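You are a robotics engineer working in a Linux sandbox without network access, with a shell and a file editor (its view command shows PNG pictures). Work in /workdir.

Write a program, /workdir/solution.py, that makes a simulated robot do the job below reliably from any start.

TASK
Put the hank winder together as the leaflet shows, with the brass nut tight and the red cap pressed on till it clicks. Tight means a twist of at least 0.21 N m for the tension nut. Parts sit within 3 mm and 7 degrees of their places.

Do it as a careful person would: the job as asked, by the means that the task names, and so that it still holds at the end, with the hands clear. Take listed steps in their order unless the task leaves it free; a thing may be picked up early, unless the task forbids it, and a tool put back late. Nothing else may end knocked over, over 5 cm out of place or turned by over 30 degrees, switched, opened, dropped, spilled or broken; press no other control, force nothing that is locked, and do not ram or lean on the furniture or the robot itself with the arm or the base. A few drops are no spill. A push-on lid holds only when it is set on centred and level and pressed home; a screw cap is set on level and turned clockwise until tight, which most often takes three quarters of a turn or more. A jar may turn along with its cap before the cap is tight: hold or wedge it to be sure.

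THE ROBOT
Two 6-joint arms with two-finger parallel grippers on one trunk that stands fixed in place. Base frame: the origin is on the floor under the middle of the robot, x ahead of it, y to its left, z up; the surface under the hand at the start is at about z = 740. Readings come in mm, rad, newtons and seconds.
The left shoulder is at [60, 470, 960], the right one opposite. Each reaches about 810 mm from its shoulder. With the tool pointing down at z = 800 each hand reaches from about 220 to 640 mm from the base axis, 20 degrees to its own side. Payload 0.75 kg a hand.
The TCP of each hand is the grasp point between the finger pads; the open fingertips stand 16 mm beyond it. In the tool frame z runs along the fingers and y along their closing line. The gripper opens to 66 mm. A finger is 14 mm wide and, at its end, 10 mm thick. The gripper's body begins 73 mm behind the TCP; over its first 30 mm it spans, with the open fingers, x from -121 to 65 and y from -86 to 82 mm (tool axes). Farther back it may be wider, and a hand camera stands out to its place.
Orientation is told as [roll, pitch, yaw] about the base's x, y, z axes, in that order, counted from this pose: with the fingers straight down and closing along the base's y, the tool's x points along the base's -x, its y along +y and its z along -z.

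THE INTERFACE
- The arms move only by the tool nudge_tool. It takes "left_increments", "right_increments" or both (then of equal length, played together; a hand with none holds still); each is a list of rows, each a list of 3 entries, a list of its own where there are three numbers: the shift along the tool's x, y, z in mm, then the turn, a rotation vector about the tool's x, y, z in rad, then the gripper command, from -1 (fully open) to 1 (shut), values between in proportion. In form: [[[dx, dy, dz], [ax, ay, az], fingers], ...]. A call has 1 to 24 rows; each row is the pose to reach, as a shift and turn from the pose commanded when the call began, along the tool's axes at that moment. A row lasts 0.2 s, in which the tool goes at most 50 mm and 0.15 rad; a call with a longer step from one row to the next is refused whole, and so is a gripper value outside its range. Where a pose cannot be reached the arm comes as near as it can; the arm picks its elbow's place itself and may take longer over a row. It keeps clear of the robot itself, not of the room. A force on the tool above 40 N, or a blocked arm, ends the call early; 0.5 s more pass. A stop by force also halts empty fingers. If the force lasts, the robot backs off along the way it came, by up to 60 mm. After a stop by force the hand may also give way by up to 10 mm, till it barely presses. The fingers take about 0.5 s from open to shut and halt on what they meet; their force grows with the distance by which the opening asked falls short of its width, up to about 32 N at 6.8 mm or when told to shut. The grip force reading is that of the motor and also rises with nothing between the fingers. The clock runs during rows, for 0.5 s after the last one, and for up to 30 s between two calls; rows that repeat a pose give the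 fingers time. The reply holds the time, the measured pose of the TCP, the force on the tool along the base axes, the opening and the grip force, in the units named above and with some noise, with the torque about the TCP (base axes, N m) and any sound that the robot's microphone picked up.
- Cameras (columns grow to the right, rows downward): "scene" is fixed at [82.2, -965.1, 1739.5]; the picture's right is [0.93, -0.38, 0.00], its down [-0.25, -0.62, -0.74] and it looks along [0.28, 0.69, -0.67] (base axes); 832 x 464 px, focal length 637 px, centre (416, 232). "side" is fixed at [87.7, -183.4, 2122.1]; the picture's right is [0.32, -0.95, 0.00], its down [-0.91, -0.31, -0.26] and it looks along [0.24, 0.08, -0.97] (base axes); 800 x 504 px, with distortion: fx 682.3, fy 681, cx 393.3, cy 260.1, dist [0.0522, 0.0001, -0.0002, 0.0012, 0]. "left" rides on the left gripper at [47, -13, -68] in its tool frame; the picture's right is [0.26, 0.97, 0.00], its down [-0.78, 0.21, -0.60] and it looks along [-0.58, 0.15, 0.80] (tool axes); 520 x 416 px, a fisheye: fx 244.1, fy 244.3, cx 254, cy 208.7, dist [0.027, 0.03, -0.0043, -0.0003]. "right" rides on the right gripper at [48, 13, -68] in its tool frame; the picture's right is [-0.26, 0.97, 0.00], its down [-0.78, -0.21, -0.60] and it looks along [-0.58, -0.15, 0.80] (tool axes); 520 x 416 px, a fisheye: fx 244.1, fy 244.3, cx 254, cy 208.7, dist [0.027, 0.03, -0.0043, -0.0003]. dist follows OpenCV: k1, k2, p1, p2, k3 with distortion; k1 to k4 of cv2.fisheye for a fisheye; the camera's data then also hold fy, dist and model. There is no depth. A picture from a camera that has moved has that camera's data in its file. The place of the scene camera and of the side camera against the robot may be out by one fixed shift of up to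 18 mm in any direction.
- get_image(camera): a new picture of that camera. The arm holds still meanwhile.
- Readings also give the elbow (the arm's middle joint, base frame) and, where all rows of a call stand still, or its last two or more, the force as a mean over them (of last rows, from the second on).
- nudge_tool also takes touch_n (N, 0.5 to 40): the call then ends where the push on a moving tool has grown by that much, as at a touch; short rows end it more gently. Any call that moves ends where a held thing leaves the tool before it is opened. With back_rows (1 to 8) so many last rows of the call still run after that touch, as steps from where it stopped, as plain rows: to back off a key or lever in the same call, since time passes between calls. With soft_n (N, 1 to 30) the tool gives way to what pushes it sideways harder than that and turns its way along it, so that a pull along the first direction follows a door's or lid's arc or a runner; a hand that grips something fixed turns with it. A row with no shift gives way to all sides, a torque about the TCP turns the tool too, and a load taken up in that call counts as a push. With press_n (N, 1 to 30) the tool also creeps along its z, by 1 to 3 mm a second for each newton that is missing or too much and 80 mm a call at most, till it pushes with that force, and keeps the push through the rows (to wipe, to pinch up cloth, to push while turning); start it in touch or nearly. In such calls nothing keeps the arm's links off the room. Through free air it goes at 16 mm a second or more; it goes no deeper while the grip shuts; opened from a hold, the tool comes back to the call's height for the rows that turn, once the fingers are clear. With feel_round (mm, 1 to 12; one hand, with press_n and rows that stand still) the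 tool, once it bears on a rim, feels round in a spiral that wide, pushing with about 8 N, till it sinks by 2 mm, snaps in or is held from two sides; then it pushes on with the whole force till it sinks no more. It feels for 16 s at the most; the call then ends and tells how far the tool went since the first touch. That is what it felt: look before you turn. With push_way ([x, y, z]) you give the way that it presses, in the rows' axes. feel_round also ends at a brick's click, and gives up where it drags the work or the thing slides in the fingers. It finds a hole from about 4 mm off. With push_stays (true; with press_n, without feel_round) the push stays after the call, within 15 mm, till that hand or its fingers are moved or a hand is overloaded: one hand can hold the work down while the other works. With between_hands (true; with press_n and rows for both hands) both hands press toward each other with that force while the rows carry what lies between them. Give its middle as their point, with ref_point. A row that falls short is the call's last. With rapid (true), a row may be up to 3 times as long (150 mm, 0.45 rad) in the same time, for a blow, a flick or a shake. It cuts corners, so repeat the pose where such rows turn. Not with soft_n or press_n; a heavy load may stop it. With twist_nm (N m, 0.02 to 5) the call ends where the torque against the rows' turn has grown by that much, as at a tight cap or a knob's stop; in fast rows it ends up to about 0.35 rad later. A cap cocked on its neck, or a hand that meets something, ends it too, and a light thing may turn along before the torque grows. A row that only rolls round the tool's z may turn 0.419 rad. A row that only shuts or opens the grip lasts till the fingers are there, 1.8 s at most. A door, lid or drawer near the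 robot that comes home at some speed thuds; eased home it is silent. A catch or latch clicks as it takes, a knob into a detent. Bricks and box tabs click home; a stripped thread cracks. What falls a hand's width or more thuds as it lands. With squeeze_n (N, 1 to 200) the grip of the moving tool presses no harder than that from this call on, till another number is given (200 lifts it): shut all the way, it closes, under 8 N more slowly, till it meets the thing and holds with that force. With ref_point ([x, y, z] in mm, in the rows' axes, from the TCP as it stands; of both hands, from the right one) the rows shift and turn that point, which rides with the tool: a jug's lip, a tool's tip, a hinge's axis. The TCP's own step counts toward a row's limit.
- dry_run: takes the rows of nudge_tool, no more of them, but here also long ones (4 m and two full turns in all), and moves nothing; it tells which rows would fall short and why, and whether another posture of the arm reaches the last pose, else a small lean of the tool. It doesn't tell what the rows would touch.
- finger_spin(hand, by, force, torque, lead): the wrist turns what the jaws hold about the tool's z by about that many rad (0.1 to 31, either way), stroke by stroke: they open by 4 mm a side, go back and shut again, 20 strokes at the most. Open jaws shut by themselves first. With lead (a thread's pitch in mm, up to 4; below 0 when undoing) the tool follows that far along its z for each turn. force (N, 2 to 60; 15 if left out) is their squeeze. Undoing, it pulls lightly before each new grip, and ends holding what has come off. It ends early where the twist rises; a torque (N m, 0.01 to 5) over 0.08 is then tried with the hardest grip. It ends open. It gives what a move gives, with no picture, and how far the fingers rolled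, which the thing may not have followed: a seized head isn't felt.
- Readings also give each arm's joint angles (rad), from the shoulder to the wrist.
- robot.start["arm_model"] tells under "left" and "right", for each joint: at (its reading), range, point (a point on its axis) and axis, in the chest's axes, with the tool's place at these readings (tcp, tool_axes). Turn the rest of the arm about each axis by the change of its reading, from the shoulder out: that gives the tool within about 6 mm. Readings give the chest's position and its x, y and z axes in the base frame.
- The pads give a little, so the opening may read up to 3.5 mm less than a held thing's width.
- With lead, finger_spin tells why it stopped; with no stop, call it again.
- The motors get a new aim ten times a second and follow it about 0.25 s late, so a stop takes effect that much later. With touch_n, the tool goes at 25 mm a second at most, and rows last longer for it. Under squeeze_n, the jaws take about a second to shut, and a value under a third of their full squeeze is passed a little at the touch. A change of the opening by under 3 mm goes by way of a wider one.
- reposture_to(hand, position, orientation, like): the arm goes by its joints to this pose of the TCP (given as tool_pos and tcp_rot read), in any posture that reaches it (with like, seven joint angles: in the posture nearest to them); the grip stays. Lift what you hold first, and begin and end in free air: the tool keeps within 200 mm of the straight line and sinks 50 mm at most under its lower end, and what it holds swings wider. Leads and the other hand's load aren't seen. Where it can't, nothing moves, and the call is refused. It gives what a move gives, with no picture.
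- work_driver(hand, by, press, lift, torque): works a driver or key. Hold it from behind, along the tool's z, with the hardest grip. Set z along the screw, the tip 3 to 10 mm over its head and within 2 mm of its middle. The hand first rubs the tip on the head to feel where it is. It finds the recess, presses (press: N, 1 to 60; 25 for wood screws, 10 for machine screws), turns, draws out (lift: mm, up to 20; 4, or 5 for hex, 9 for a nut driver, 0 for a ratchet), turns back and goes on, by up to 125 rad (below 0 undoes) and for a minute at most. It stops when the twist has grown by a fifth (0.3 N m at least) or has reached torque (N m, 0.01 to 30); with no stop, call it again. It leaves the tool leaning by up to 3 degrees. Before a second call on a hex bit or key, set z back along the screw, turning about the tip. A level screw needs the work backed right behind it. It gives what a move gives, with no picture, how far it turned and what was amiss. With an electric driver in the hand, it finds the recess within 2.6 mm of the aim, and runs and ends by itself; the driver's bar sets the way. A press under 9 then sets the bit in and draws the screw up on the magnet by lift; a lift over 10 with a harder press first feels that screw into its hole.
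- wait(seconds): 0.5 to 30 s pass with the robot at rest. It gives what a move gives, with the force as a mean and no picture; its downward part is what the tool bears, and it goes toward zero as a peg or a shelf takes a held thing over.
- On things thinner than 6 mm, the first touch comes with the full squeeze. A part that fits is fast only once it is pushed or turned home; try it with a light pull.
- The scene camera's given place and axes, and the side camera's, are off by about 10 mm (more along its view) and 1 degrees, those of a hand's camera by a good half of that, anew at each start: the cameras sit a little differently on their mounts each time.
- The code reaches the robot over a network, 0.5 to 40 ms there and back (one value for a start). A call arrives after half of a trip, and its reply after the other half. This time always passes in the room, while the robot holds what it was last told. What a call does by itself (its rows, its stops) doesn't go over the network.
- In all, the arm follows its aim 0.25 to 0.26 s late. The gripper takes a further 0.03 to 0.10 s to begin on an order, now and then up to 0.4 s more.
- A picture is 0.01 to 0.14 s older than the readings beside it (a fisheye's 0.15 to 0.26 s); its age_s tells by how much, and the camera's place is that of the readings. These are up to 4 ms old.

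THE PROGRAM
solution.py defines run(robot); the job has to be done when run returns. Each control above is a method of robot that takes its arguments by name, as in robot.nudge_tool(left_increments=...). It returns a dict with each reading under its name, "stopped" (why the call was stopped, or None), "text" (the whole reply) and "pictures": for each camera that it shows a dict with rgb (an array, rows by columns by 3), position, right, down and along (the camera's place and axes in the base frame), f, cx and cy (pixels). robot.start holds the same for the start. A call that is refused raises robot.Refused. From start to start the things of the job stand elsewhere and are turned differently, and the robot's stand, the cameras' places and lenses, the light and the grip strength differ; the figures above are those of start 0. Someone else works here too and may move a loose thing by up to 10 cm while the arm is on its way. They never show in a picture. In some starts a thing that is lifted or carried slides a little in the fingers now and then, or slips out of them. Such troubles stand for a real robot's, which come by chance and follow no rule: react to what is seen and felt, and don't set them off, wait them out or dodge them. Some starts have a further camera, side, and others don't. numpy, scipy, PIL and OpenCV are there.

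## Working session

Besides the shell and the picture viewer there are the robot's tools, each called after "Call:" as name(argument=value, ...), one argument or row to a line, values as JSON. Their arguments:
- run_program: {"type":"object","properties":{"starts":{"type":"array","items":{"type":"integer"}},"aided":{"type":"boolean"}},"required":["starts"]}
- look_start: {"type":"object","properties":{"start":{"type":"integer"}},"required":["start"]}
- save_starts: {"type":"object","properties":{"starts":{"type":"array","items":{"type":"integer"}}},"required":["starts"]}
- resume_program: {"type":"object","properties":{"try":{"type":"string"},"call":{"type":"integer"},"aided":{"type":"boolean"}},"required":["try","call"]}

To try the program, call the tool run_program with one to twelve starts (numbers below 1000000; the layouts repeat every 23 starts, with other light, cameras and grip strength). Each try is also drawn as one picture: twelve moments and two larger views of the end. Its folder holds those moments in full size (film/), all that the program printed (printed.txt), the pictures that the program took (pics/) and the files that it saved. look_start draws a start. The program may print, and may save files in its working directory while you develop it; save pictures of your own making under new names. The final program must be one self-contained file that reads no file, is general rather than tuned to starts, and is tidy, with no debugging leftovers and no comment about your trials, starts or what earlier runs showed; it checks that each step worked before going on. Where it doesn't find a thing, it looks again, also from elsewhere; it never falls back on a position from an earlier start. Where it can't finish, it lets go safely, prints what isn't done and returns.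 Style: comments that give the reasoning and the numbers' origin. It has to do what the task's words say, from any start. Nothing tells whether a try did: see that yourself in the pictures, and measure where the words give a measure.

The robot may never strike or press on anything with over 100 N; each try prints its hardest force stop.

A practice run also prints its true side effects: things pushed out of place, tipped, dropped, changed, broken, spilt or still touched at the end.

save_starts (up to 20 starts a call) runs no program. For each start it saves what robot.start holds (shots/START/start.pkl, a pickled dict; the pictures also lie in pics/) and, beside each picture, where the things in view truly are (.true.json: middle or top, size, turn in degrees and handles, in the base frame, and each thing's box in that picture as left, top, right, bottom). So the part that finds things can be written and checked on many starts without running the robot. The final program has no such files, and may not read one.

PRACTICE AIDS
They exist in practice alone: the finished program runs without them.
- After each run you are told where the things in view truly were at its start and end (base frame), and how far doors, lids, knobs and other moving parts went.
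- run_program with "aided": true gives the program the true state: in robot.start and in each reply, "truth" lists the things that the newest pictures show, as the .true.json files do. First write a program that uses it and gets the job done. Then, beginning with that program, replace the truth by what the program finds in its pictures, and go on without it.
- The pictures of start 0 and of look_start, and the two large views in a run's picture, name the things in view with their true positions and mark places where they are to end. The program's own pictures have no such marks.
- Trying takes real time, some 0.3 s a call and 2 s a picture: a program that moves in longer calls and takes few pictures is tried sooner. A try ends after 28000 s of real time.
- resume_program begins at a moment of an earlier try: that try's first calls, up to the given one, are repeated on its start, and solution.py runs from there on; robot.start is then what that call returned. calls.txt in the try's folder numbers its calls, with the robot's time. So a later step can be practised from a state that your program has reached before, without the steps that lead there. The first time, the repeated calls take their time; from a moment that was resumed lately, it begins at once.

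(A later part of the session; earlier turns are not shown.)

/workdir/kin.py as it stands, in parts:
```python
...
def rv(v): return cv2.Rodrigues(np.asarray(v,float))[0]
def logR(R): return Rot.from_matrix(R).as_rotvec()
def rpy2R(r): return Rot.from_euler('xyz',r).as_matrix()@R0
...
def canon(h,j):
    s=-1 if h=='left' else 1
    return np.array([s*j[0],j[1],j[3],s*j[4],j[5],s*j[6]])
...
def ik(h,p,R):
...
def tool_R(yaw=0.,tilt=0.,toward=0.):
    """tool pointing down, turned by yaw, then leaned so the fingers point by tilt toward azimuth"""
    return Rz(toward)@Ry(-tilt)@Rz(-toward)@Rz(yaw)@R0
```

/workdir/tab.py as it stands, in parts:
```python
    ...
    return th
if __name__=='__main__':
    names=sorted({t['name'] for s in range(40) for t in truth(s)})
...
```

```bash
cd /workdir; ls -R runs/004_start0; cat runs/004_start0/printed.txt | cut -c1-600; cat runs/004_start0/calls.txt
```

```text
runs/004_start0:
calls.txt
film
film.png
pics
printed.txt
solution.py

runs/004_start0/film:
00_0s.png
01_0s.png
02_0s.png
03_0s.png
04_0s.png
05_0s.png
06_3s.png
07_3s.png
08_3s.png
09_3s.png
10_3s.png
11_3s.png

runs/004_start0/pics:
000_left.json
000_left.png
000_right.json
000_right.png
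000_scene.json
000_scene.png
000_side.json
000_side.png
002_right.json
002_right.png
/workdir/runs/004_start0 ['.link', 'solution.py', 'printed.txt', 'pics'] 2 3.13.15 (main, Aug  5 2026, 12:25:43) [GCC 15.3.0]
['Refused', 'start']
kin ok
dict_keys(['stopped', 'text', 'time', 'left_tool_pos', 'left_tcp_rot', 'left_ft_force', 'left_torque', 'left_width', 'left_gripper_force', 'left_joint angles', 'left_elbow', 'right_tool_pos', 'right_tcp_rot', 'right_ft_force', 'right_torque', 'right_width', 'right_gripper_force', 'right_joint angles', 'right_elbow', 'chest position', 'chest axes', 'truth', 'pictures', 'arm_model'])
1.048452615737915 time: 1.8
left_tool_pos: [371.1, 193.8, 1006.2]
left_tcp_rot: [0.009, 0.009, 0.0]
left_ft_force: [-2.8, 2.1, -1.2]
left_torque: [-0.03, -0.21, 0.01]
left_width: 65.9
left_gripper_force: 0.0
left_joint angles: [0.726, 0.209, 0.0, 1.478, 0.0, 1.466, 0.726]
left_elbow: [150.9, 390.1, 1240.0]
right_tool_pos: [268.8, -109.7, 1052.7]
right_tcp_rot: [-0.016, 0.009, 0.0]
right_ft_force: [6.3, 11.5, 7.0]
right_torque: [-0.31, 0.08, -0.06]
right_width: 66.0
right_gripper_force: 0.0
right_joint angles: [1.045, 0.208, 0.0, 1.325, 0.0, 1.627, 1.044]
right_elbow: [120.8, -365.8, 1242.1]
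right joints allow a turn about the tool's z of: [1.92, -4.014]
chest position: [0.0, 0.1, 960.0]
chest axes: [[1.0, 0.0, 0.0], [0.0, 1.0, 0.0], [0.0, 0.0, 1.0]] dict_keys(['stopped', 'text', 'time', 'left_tool_pos', 'left_tcp_rot', 'left_ft_force', 'left_torque', 'left_width', 'left_gripper_force', 'left_joint angles', 'left_elbow', 'right_tool_pos', 'right_tcp_rot', 'right_ft_force', 'right_torque', 'right_width', 'right_gripper_force', 'right_joint angles', 'right_elbow', "right joints allow a turn about the tool's z of", 'chest position', 'chest axes', 'truth', 'pictures']) []
1.5737195014953613 taken dict_keys(['stopped', 'text', 'taken', 'truth', 'pictures']) ['right']
0.8289673328399658 time: 2.8
left_tool_pos: [371.2, 193.8, 1006.2]
left_tcp_rot: [0.009, 0.009, 0.0]
left_ft_force: [-2.5, 1.3, -1.5]
left_mean force: [-2.36, 1.47, -1.76]
left_torque: [0.0, -0.18, 0.02]
left_width: 65.9
left_gripper_force: 0.1
left_joint angles: [0.726, 0.209, 0.0, 1.478, 0.0, 1.466, 0.726]
left_elbow: [150.9, 390.1, 1240.0]
right_tool_pos: [268.8, -109.9, 1052.3]
right_tcp_rot: [-0.016, 0.009, 0.0]
right_ft_force: [4.9, 10.0, 6.9]
right_mean force: [5.82, 10.97, 7.15]
right_torque: [-0.36, 0.08, 0.02]
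right_width: 66.0
right_gripper_force: 0.1
right_joint angles: [1.045, 0.208, 0.0, 1.326, 0.0, 1.625, 1.044]
right_elbow: [120.8, -365.8, 1242.1]
chest position: [0.0, 0.1, 960.0]
chest axes: [[1.0, 0.0, 0.0], [0.0, 1.0, 0.0], [0.0, 0.0, 1.0]] dict_keys(['stopped', 'text', 'time', 'left_tool_pos', 'left_tcp_rot', 'left_ft_force', 'left_mean force', 'left_torque', 'left_width', 'left_gripper_force', 'left_joint angles', 'left_elbow', 'right_tool_pos', 'right_tcp_rot', 'right_ft_force', 'right_mean force', 'right_torque', 'right_width', 'right_gripper_force', 'right_joint angles', 'right_elbow', 'chest position', 'chest axes', 'truth', 'pictures']) []
0.2725956439971924 right hand would fall short: row 1 (row 1: the arm is stretched; short by 421.0 mm and 0.0 rad; no clear posture reaches the last pose from here) dict_keys(['stopped', 'text', 'right hand would fall short', 'truth', 'pictures']) []
[{'name': 'cork drag washer', 'centre': [405.0, 86.0, 755.0], 'size': [42.0, 42.0, 12.0], 'yaw': 110.0, 'tilt': 0, 'foot_top_z': [749.0, 761.0]}, {'name': 'feed spool', 'centre': [649.0, -45.0, 760.0], 'size': [56.0, 56.0, 40.0], 'yaw': -63.0, 'tilt': 0, 'foot_top_z': [740.0, 780.0]}, {'name': 'tension cone', 'centre': [308.0, -43.0, 748.0], 'size': [36.0, 36.0, 16.0], 'yaw': 107.0, 'tilt': 0, 'foot_top_z': [740.0, 756.0]}, {'name': 'line guide', 'centre': [560.0, -130.0, 782.0], 'size': [12.0, 18.0, 66.0], 'yaw': -90.0, 'tilt': 0, 'foot_top_z': [749.0, 815.0]}, {'name': 'arm bush', 'centre': 
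1 1.8 s nudge_tool
2 1.8 s get_image
3 2.8 s wait
4 2.8 s dry_run
```

```bash
cd /workdir; cat > dev.py <<'E'
import numpy as np, pickle, time
from kin import *
np.set_printoptions(precision=3,suppress=True,linewidth=160)
class Bot:
    def __init__(s,robot):
        s.r=robot; s.last=robot.start; s.cmd={}; s.g={}; s.log=[]; s.pics=[]; s.n=0
        for h in('left','right'):
            s.cmd[h]=s.meas(h); s.g[h]=-1
    def meas(s,h): return np.array(s.last[h+'_tool_pos']),rpy2R(s.last[h+'_tcp_rot'])
    def q(s,h): return canon(h,s.last[h+'_joint angles'])
    def call(s,name,**k):
        r=getattr(s.r,name)(**k); s.n+=1
        if 'time' in r: s.last=r
        s.log.append((name,k,{a:b for a,b in r.items() if a!='pictures'},dict(s.cmd)))
        return r
    def move(s,h,p,R,g=None,step=40,astep=.12,hold=0,**k):
        p=np.asarray(p,float)
        if g is not None: s.g[h]=g
        p0,Ra=s.cmd[h]; w=logR(Ra.T@R)
        n=max(1,int(np.ceil(max(np.linalg.norm(p-p0)/step,np.linalg.norm(w)/astep))))
        poses=[(p0+(p-p0)*i/n,Ra@rv(w*i/n)) for i in range(1,n+1)]+[(p,R)]*hold
        for i in range(0,len(poses),24):
            pc,Rc=s.cmd[h]; ch=poses[i:i+24]
            rows=[[(Rc.T@(a-pc)).tolist(),logR(Rc.T@b).tolist(),s.g[h]] for a,b in ch]
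            s.cmd[h]=ch[-1]
            r=s.call('nudge_tool',**{h+'_increments':rows},**k)
            if r['stopped']:
                print('STOP',r['stopped']); s.cmd[h]=s.meas(h); break
        return r
    def err(s,h):
        p,R=s.meas(h); pc,Rc=s.cmd[h]
        qc=ik(h,pc,Rc)
        return p-pc,np.degrees(logR(R@Rc.T)),None if qc is None else np.degrees(s.q(h)-qc)
    def pic(s,c):
        r=s.call('get_image',camera=c); d=dict(r['pictures'][c]); d['cam']=c; d['n']=s.n
        d['state']={a:b for a,b in s.last.items() if a not in('pictures','text')}; d['truth']=r.get('truth')
        s.pics.append(d); return d
    def save(s): pickle.dump((s.log,s.pics),open('log.pkl','wb'))
E
cat > solution.py <<'E'
import sys
sys.path.insert(0,'/workdir')
from dev import *
def run(robot):
    b=Bot(robot); d=np.radians
    T=[([420,-260,960],0,0,0),([440,-255,880],0,0,0),([430,-255,850],0,20,0),([440,-330,830],0,0,0),([440,-330,800],0,30,0),([440,-445,850],0,0,0),([420,-445,820],0,30,0),
       ([450,-250,950],0,30,0),([560,-220,960],0,60,0),([580,-260,900],0,60,0),([580,-140,900],20,60,20),([520,-150,900],30,30,30),([530,-140,840],30,40,30),([540,-225,840],0,30,0),([500,-150,920],40,40,40),
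       ([600,-70,830],38,45,38),([450,-80,900],45,30,45),([300,-60,880],45,0,0),([295,-55,800],45,0,0),([295,55,830],45,0,0),([295,60,790],45,20,60),([350,30,860],45,20,45),([380,60,810],50,35,55),([470,0,860],45,35,45),([490,0,805],45,35,45),([400,-200,1000],0,0,0)]
    for p,yaw,tilt,tw in T:
        R=tool_R(d(yaw),d(tilt),d(tw))
        if ik('right',np.array(p),R) is None: print('unreach',p); continue
        r=b.move('right',p,R,hold=1)
        print(b.n,p,yaw,tilt,*b.err('right'),r['right_ft_force'])
        b.pic('right')
    b.save()
E
```

```text
(no output)
```

Call:
run_program(
  starts=[0],
  aided=true,
)

```text
start 0: the program ran to its end; ended at 41 s after 52 calls; force stops 0; side effects: none; picture: runs/005_start0/film.png
truly, at the start (base frame, mm): cork drag washer middle [405.0, 86.0, 755.0], turned 110.0 degrees; feed spool middle [649.0, -45.0, 760.0], turned -63.0 degrees; tension cone middle [308.0, -43.0, 748.0], turned 107.0 degrees; line guide middle [560.0, -130.0, 782.0], turned -90.0 degrees; arm bush middle [451.0, 192.0, 754.0], turned -41.0 degrees; winding arm middle [580.0, 98.0, 760.0], turned 11.0 degrees; hank peg middle [310.0, 182.0, 773.0], turned -110.0 degrees; hank peg middle [574.0, -226.0, 773.0], turned 65.0 degrees; tension nut middle [511.0, 20.0, 758.0], turned 85.0 degrees; spindle cap middle [299.0, 77.0, 749.0], turned -137.0 degrees; winder parts board middle [470.0, -5.0, 752.0], turned -90.0 degrees
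truly, at the end (base frame, mm): cork drag washer middle [405.0, 86.0, 755.0], turned 110.0 degrees; feed spool middle [649.0, -45.0, 760.0], turned -63.0 degrees; tension cone middle [308.0, -43.0, 748.0], turned 107.0 degrees; line guide middle [560.0, -130.0, 782.0], turned -90.0 degrees; arm bush middle [451.0, 192.0, 754.0], turned -41.0 degrees; winding arm middle [580.0, 98.0, 760.0], turned 11.0 degrees; hank peg middle [310.0, 182.0, 773.0], turned -110.0 degrees; hank peg middle [574.0, -226.0, 773.0], turned 65.0 degrees; tension nut middle [511.0, 20.0, 758.0], turned 85.0 degrees; spindle cap middle [299.0, 77.0, 749.0], turned -137.0 degrees; winder base middle [460.0, -365.0, 787.0], turned -90.0 degrees; winder parts board middle [470.0, -5.0, 752.0], turned -90.0 degrees
.807  1.405 -0.182] [  0.01    1.206  -0.417  16.441  -0.146 -15.824] [14.1, -0.1, -6.2]
15 [450, -250, 950] 0 30 [-2.1 -2.3  1. ] [0.447 0.091 0.086] [-0.277 -0.789  0.736  0.652 -0.375 -0.638] [-10.7, -10.2, -2.8]
17 [560, -220, 960] 0 60 [-3.  -1.2  1.3] [ 0.494  0.408 -0.19 ] [ 0.013 -0.624  0.492  1.157 -0.219 -0.59 ] [-12.7, -8.2, 0.9]
19 [580, -260, 900] 0 60 [0.8 4.3 6.8] [ 1.047 -0.407 -0.051] [ 0.329 -0.535 -0.577  1.195 -0.256 -0.503] [2.2, 3.1, 4.4]
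21 [580, -140, 900] 20 60 [-2.3 -1.   3. ] [ 0.489  0.428 -0.052] [ 0.032 -0.78   0.554  1.    -0.349 -0.505] [-12.4, -8.3, 5.4]
23 [520, -150, 900] 30 30 [ -5.1  -1.1 -21.7] [-0.958  2.066 -0.038] [ 0.113  1.886  0.469  0.513 -0.128 -0.149] [-2.4, -1.3, -9.3]
25 [530, -140, 840] 30 40 [2.7 1.7 8.8] [ 0.593 -0.247 -0.331] [-0.034 -0.601 -0.715  1.422  0.837 -0.967] [2.6, 1.6, 5.6]
27 [540, -225, 840] 0 30 [ -6.3  -0.8 -11.7] [-0.356  1.695  0.206] [ 0.083  0.795  0.638  1.284  0.027 -1.093] [-6.1, -4.3, -5.2]
29 [500, -150, 920] 40 40 [ -0.5  -0.5 -13. ] [-0.368  1.416 -0.187] [-0.195  1.549 -0.121  1.096 -0.001 -0.796] [16.9, 11.0, -3.5]
31 [600, -70, 830] 38 45 [-0.5 -1.5  2.5] [0.072 0.303 0.115] [-0.156 -0.471  0.268  0.922  0.414 -1.006] [-19.2, -15.2, 3.2]
33 [450, -80, 900] 45 30 [  1.    0.2 -15. ] [-0.582  1.085 -0.399] [-0.08   1.876 -0.388  0.286 -0.228  0.115] [14.2, 13.1, -5.8]
35 [300, -60, 880] 45 0 [ 1. -2.  4.] [ 0.203 -0.04   0.092] [-0.241 -0.57   0.301  0.115  0.178 -0.447] [-8.9, -17.1, -1.6]
37 [295, -55, 800] 45 0 [3.7 2.2 8. ] [ 0.608 -0.364  0.207] [-0.261 -0.626 -0.588  0.115  0.607 -0.582] [0.7, 3.5, 6.0]
39 [295, 55, 830] 45 0 [0.7 0.1 3.7] [0.081 0.081 0.206] [-0.11  -0.029 -0.516  0.115  0.511 -0.259] [-12.6, -30.6, -0.5]
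41 [295, 60, 790] 45 20 [  0.3  -4.6 -18.1] [-1.924  0.5    0.034] [-0.092  2.136 -0.692 -0.311  0.568 -0.163] [10.3, 21.3, -7.2]
43 [350, 30, 860] 45 20 [ -4.2  -4.3 -22.3] [-2.132  1.438 -0.074] [ 0.029  2.164  0.147  0.272  0.289 -0.084] [-2.1, -2.6, -9.7]
45 [380, 60, 810] 50 35 [0.8 3.7 8.6] [ 0.608 -0.159 -0.404] [ 0.117 -0.452 -0.891 -0.196  0.825  0.726] [2.7, 4.3, 4.8]
47 [470, 0, 860] 45 35 [ -6.2  -3.9 -24.5] [-1.859  1.858  0.034] [0.127 1.962 0.541 0.169 0.113 0.024] [-3.1, -2.1, -9.3]
49 [490, 0, 805] 45 35 [-3.9 -0.7  2.5] [-0.145  0.411  0.051] [ 0.198 -0.663  0.592  0.379  0.561 -0.23 ] [-14.4, -16.0, 4.3]
51 [400, -200, 1000] 0 0 [ -0.7   0.2 -12.8] [-0.806  1.602  0.298] [-0.066  1.419  0.375  0.401 -0.051 -0.467] [-1.6, -0.8, -9.0]
```

```bash
cd /workdir; cat runs/005_start0/printed.txt | head -8; cat > mont.py <<'E'
import sys,cv2,glob,numpy as np
def mont(files,cols=4,scale=1.0,out='v/m.png'):
    ims=[]
    for f in files:
        im=cv2.imread(f) if isinstance(f,str) else f
        im=cv2.resize(im,None,fx=scale,fy=scale,interpolation=cv2.INTER_AREA if scale<1 else cv2.INTER_CUBIC)
        if isinstance(f,str): cv2.putText(im,f.split('/')[-1][:-4],(4,14),0,.5,(0,255,255),1)
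        ims.append(im)
    H=max(i.shape[0] for i in ims);W=max(i.shape[1] for i in ims)
    ims=[np.pad(i,((0,H-i.shape[0]),(0,W-i.shape[1]),(0,0))) for i in ims]
    while len(ims)%cols: ims.append(ims[0]*0)
    cv2.imwrite(out,np.vstack([np.hstack(ims[i:i+cols]) for i in range(0,len(ims),cols)]))
if __name__=='__main__':
    mont(sys.argv[4:],int(sys.argv[1]),float(sys.argv[2]),sys.argv[3])
E
ls runs/005_start0/pics | head -20; F=($(ls runs/005_start0/pics/*right.png)); python3 mont.py 4 0.95 v/m.png ${F[@]:1:12}; python3 mont.py 4 0.95 v/m2.png ${F[@]:13:12}
```

```text
1 [420, -260, 960] 0 0 [-1.1  1.1  7.3] [ 0.687 -0.288 -0.17 ] [-0.062 -0.74  -0.294  0.516  0.541 -0.062] [2.5, 2.3, 6.7]
3 [440, -255, 880] 0 0 [0.2 3.  6.5] [ 0.687 -0.173 -0.114] [ 0.121 -0.502 -0.498  0.573  0.623 -0.108] [1.0, 1.0, 5.9]
5 [430, -255, 850] 0 20 [-0.7 -0.7 -9.1] [-0.539  1.322 -0.304] [-0.069  1.547 -0.631  0.647  0.399 -0.427] [14.7, 9.7, -4.4]
7 [440, -330, 830] 0 0 [-2.7  1.9  2.1] [ 0.802  0.113 -0.173] [ 0.001 -0.585  0.585  0.974 -0.206 -0.515] [-15.9, -4.6, 1.5]
9 [440, -330, 800] 0 30 [ 0.1  1.3 -3.7] [ 0.202  0.721 -0.288] [ 0.028  0.741 -0.533  2.169 -0.023 -1.655] [10.5, 4.8, -5.6]
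11 [440, -445, 850] 0 0 [-4.6  4.  -0.8] [ 0.688  0.228 -0.116] [ 0.247 -0.454  0.946  0.917 -0.24  -0.154] [-14.7, -0.3, -0.9]
13 [420, -445, 820] 0 30 [-2.1  2.4 -7.2] [ 0.807  1.405 -0.182] [  0.01    1.206  -0.417  16.441  -0.146 -15.824] [14.1, -0.1, -6.2]
15 [450, -250, 950] 0 30 [-2.1 -2.3  1. ] [0.447 0.091 0.086] [-0.277 -0.789  0.736  0.652 -0.375 -0.638] [-10.7, -10.2, -2.8]
000_left.json
000_left.png
000_right.json
000_right.png
000_scene.json
000_scene.png
000_side.json
000_side.png
002_right.json
002_right.png
004_right.json
004_right.png
006_right.json
006_right.png
009_right.json
009_right.png
011_right.json
011_right.png
013_right.json
013_right.png
```

View /workdir/v/m.png

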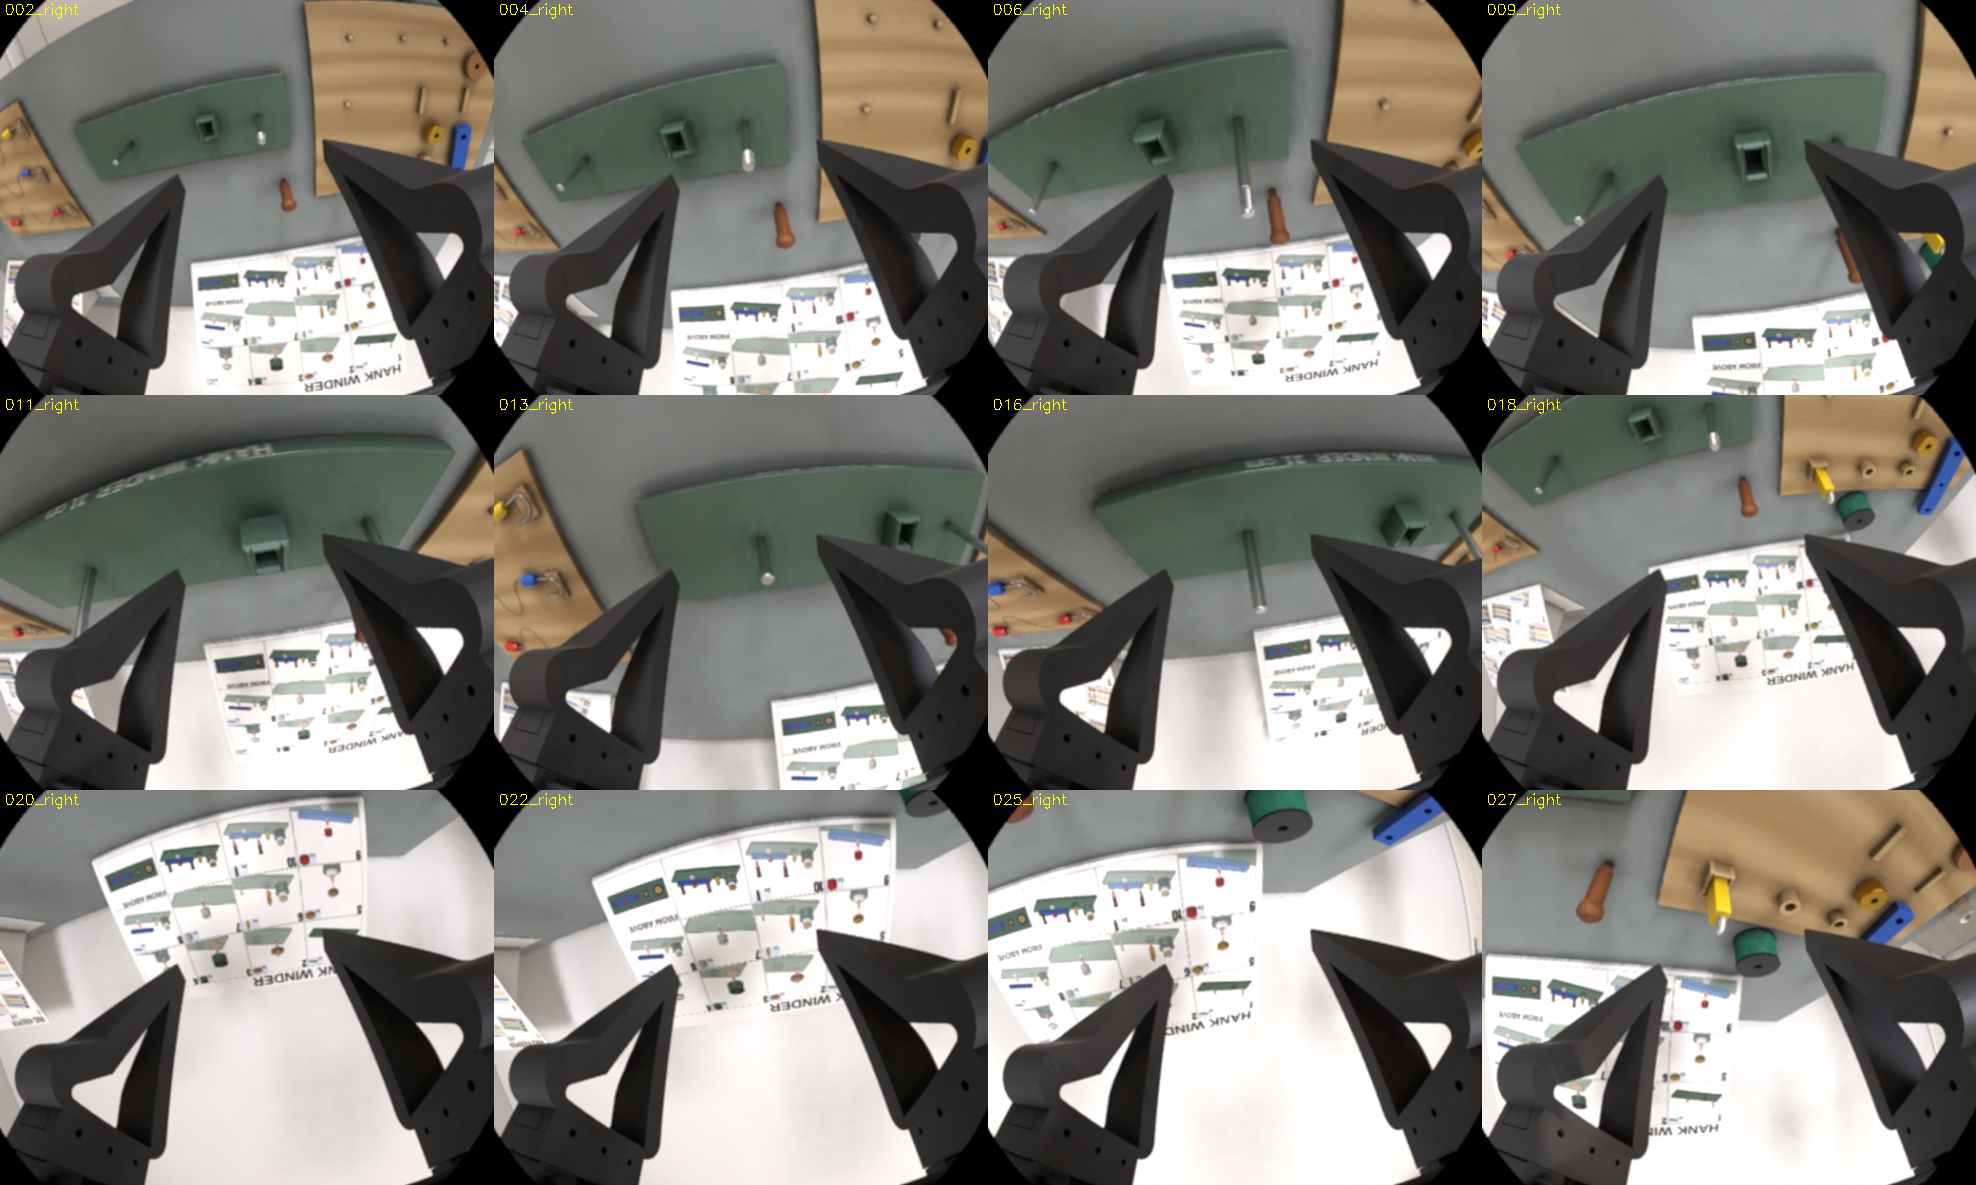

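View /workdir/v/m2.png

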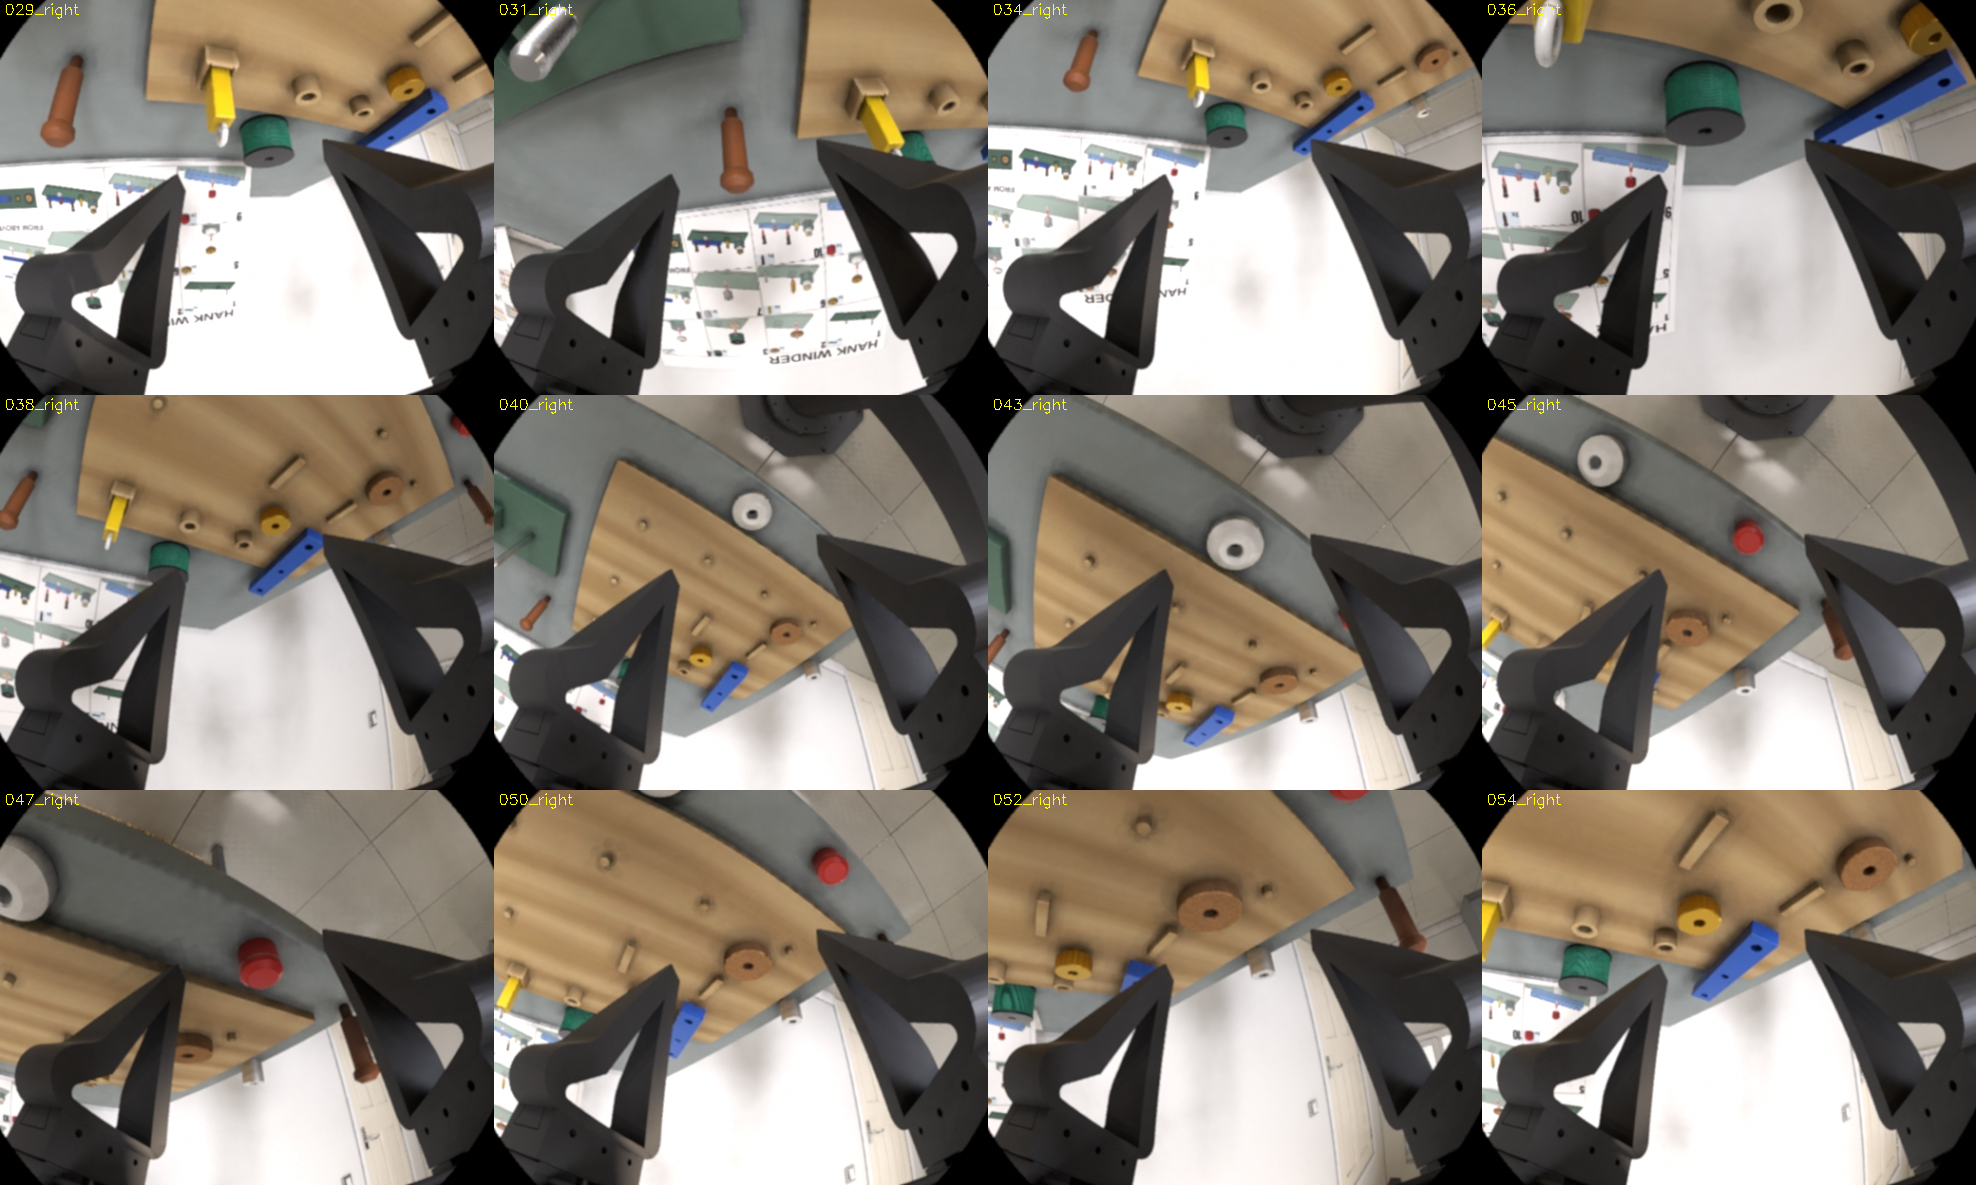

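```bash
cd /workdir; cat > crop.py <<'E'
import sys,cv2,numpy as np
from mont import mont
def crop(f,x,y,r,size=420):
    im=cv2.imread(f) if isinstance(f,str) else f
    M=np.array([[size/(2*r),0,size/2-.5-x*size/(2*r)],[0,size/(2*r),size/2-.5-y*size/(2*r)]])
    return cv2.warpAffine(im,M,(size,size),flags=cv2.INTER_CUBIC)
E
python3 - <<'E'
from crop import *
P='runs/005_start0/pics/%03d_right.png'
L=[(6,270,175,60),(11,280,155,45),(16,282,185,55),(31,255,158,55),(29,228,100,60),(36,235,108,55),(43,260,155,40),(47,274,182,35),(52,234,128,42),(54,228,130,32),(36,60,35,50),(31,50,50,50)]
mont([crop(P%n,x,y,r) for n,x,y,r in L],4)
im=cv2.imread(P%22); cv2.imwrite('v/l.png',cv2.resize(im[20:250,90:440][::-1,::-1],None,fx=4,fy=4,interpolation=cv2.INTER_CUBIC))
E
```

```text
(no output)
```

View /workdir/v/m.png

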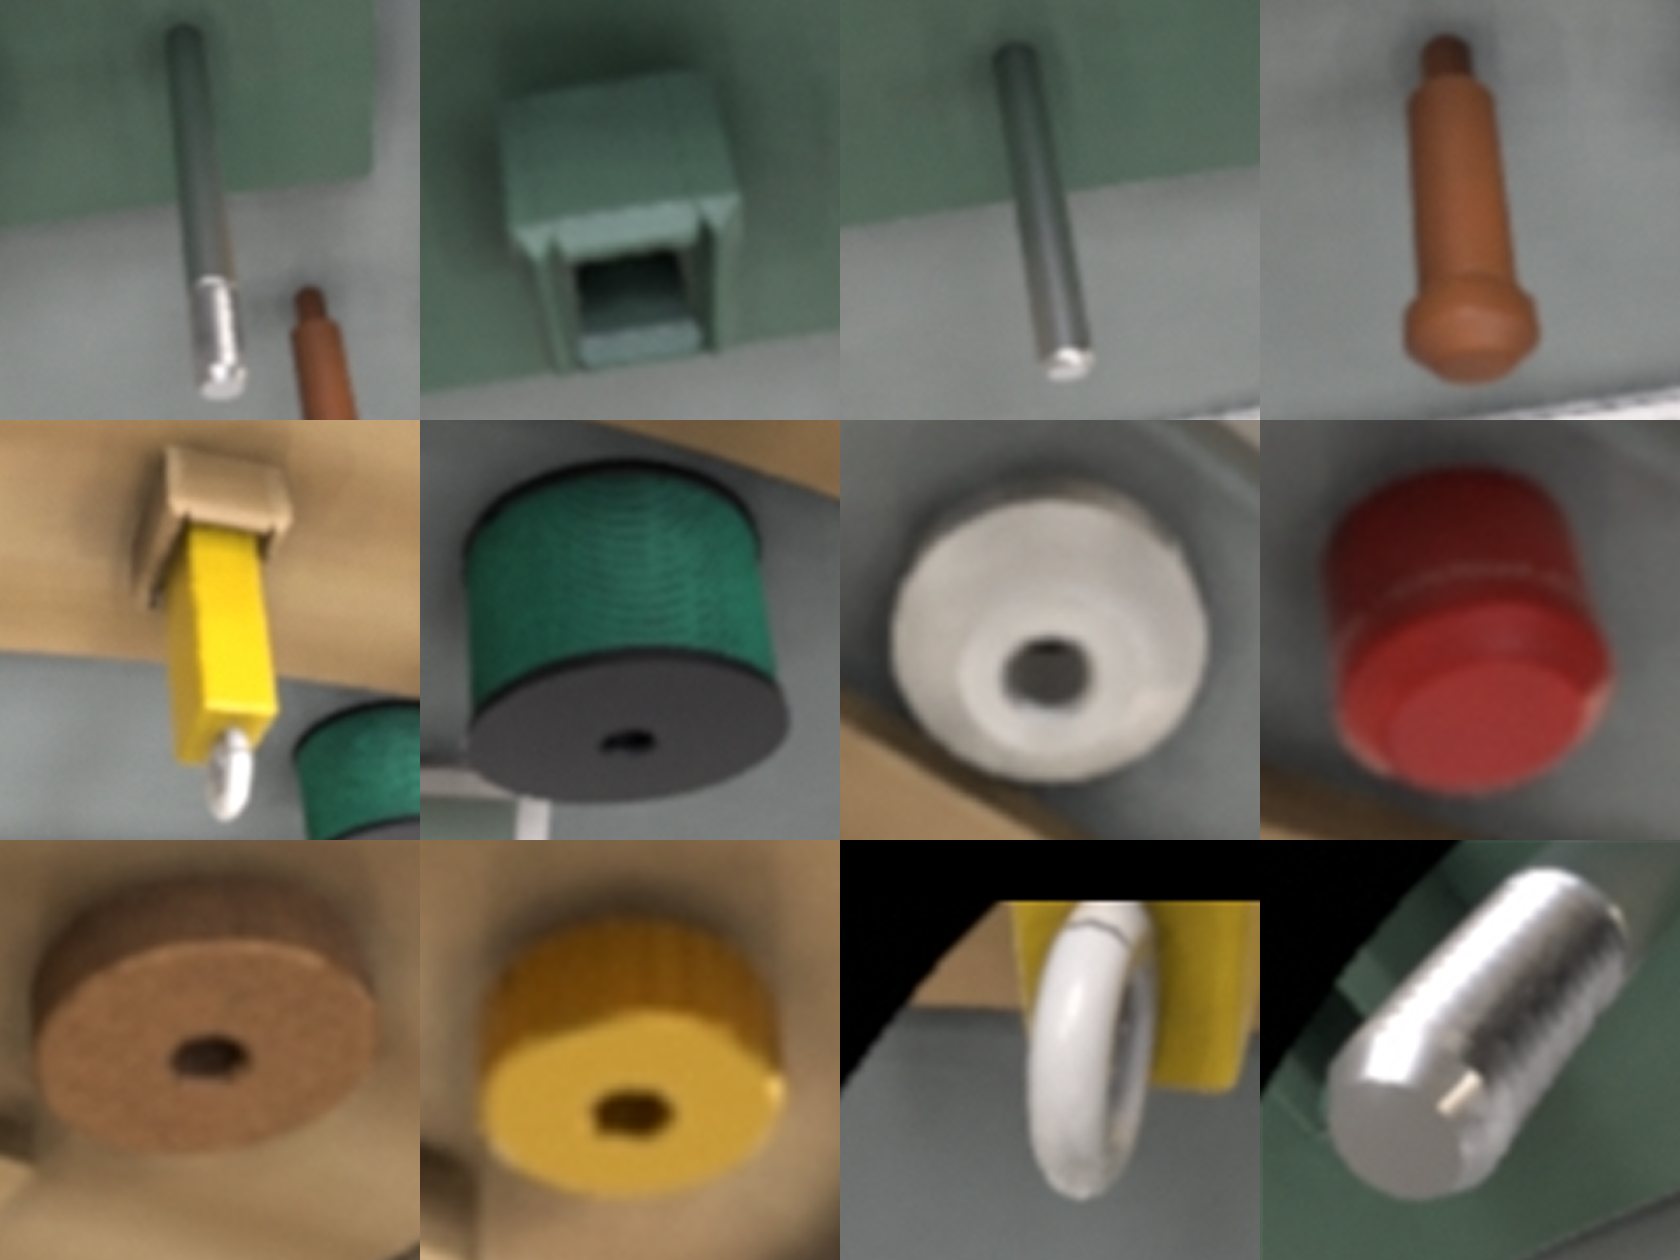

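View /workdir/v/l.png

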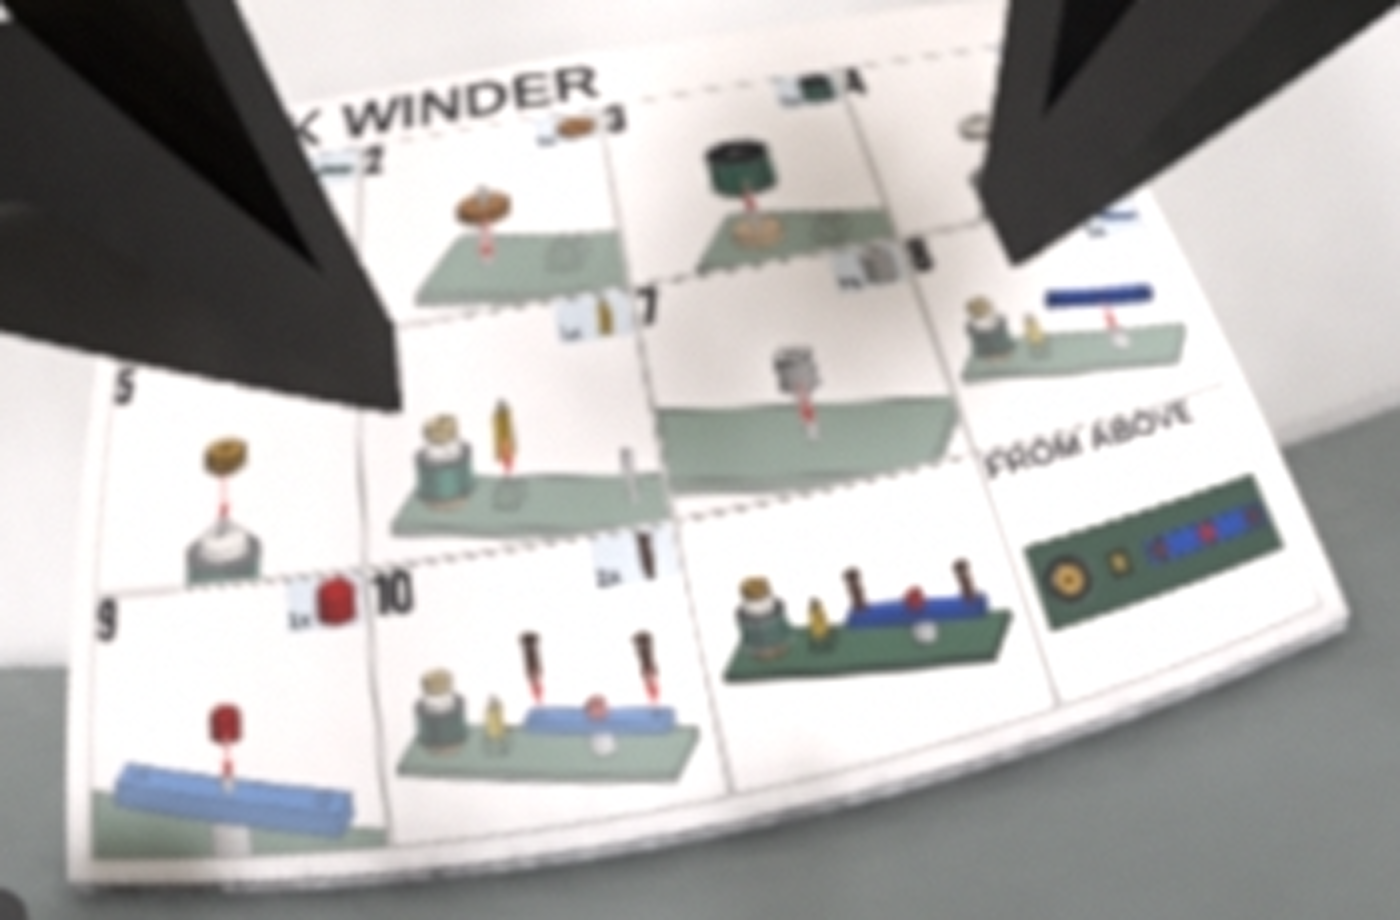

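```bash
cd /workdir; python3 - <<'E'
from mont import *
ims=[]
for s in range(1,13):
    for h in('right','left'):
        im=cv2.imread(f'shots/{s}/pics/000_{h}.png')[0:260,20:500].copy(); cv2.putText(im,f'{s}{h}',(4,14),0,.5,(0,255,255),1); ims.append(im)
mont(ims,4)
E
```

```text
(no output)
```

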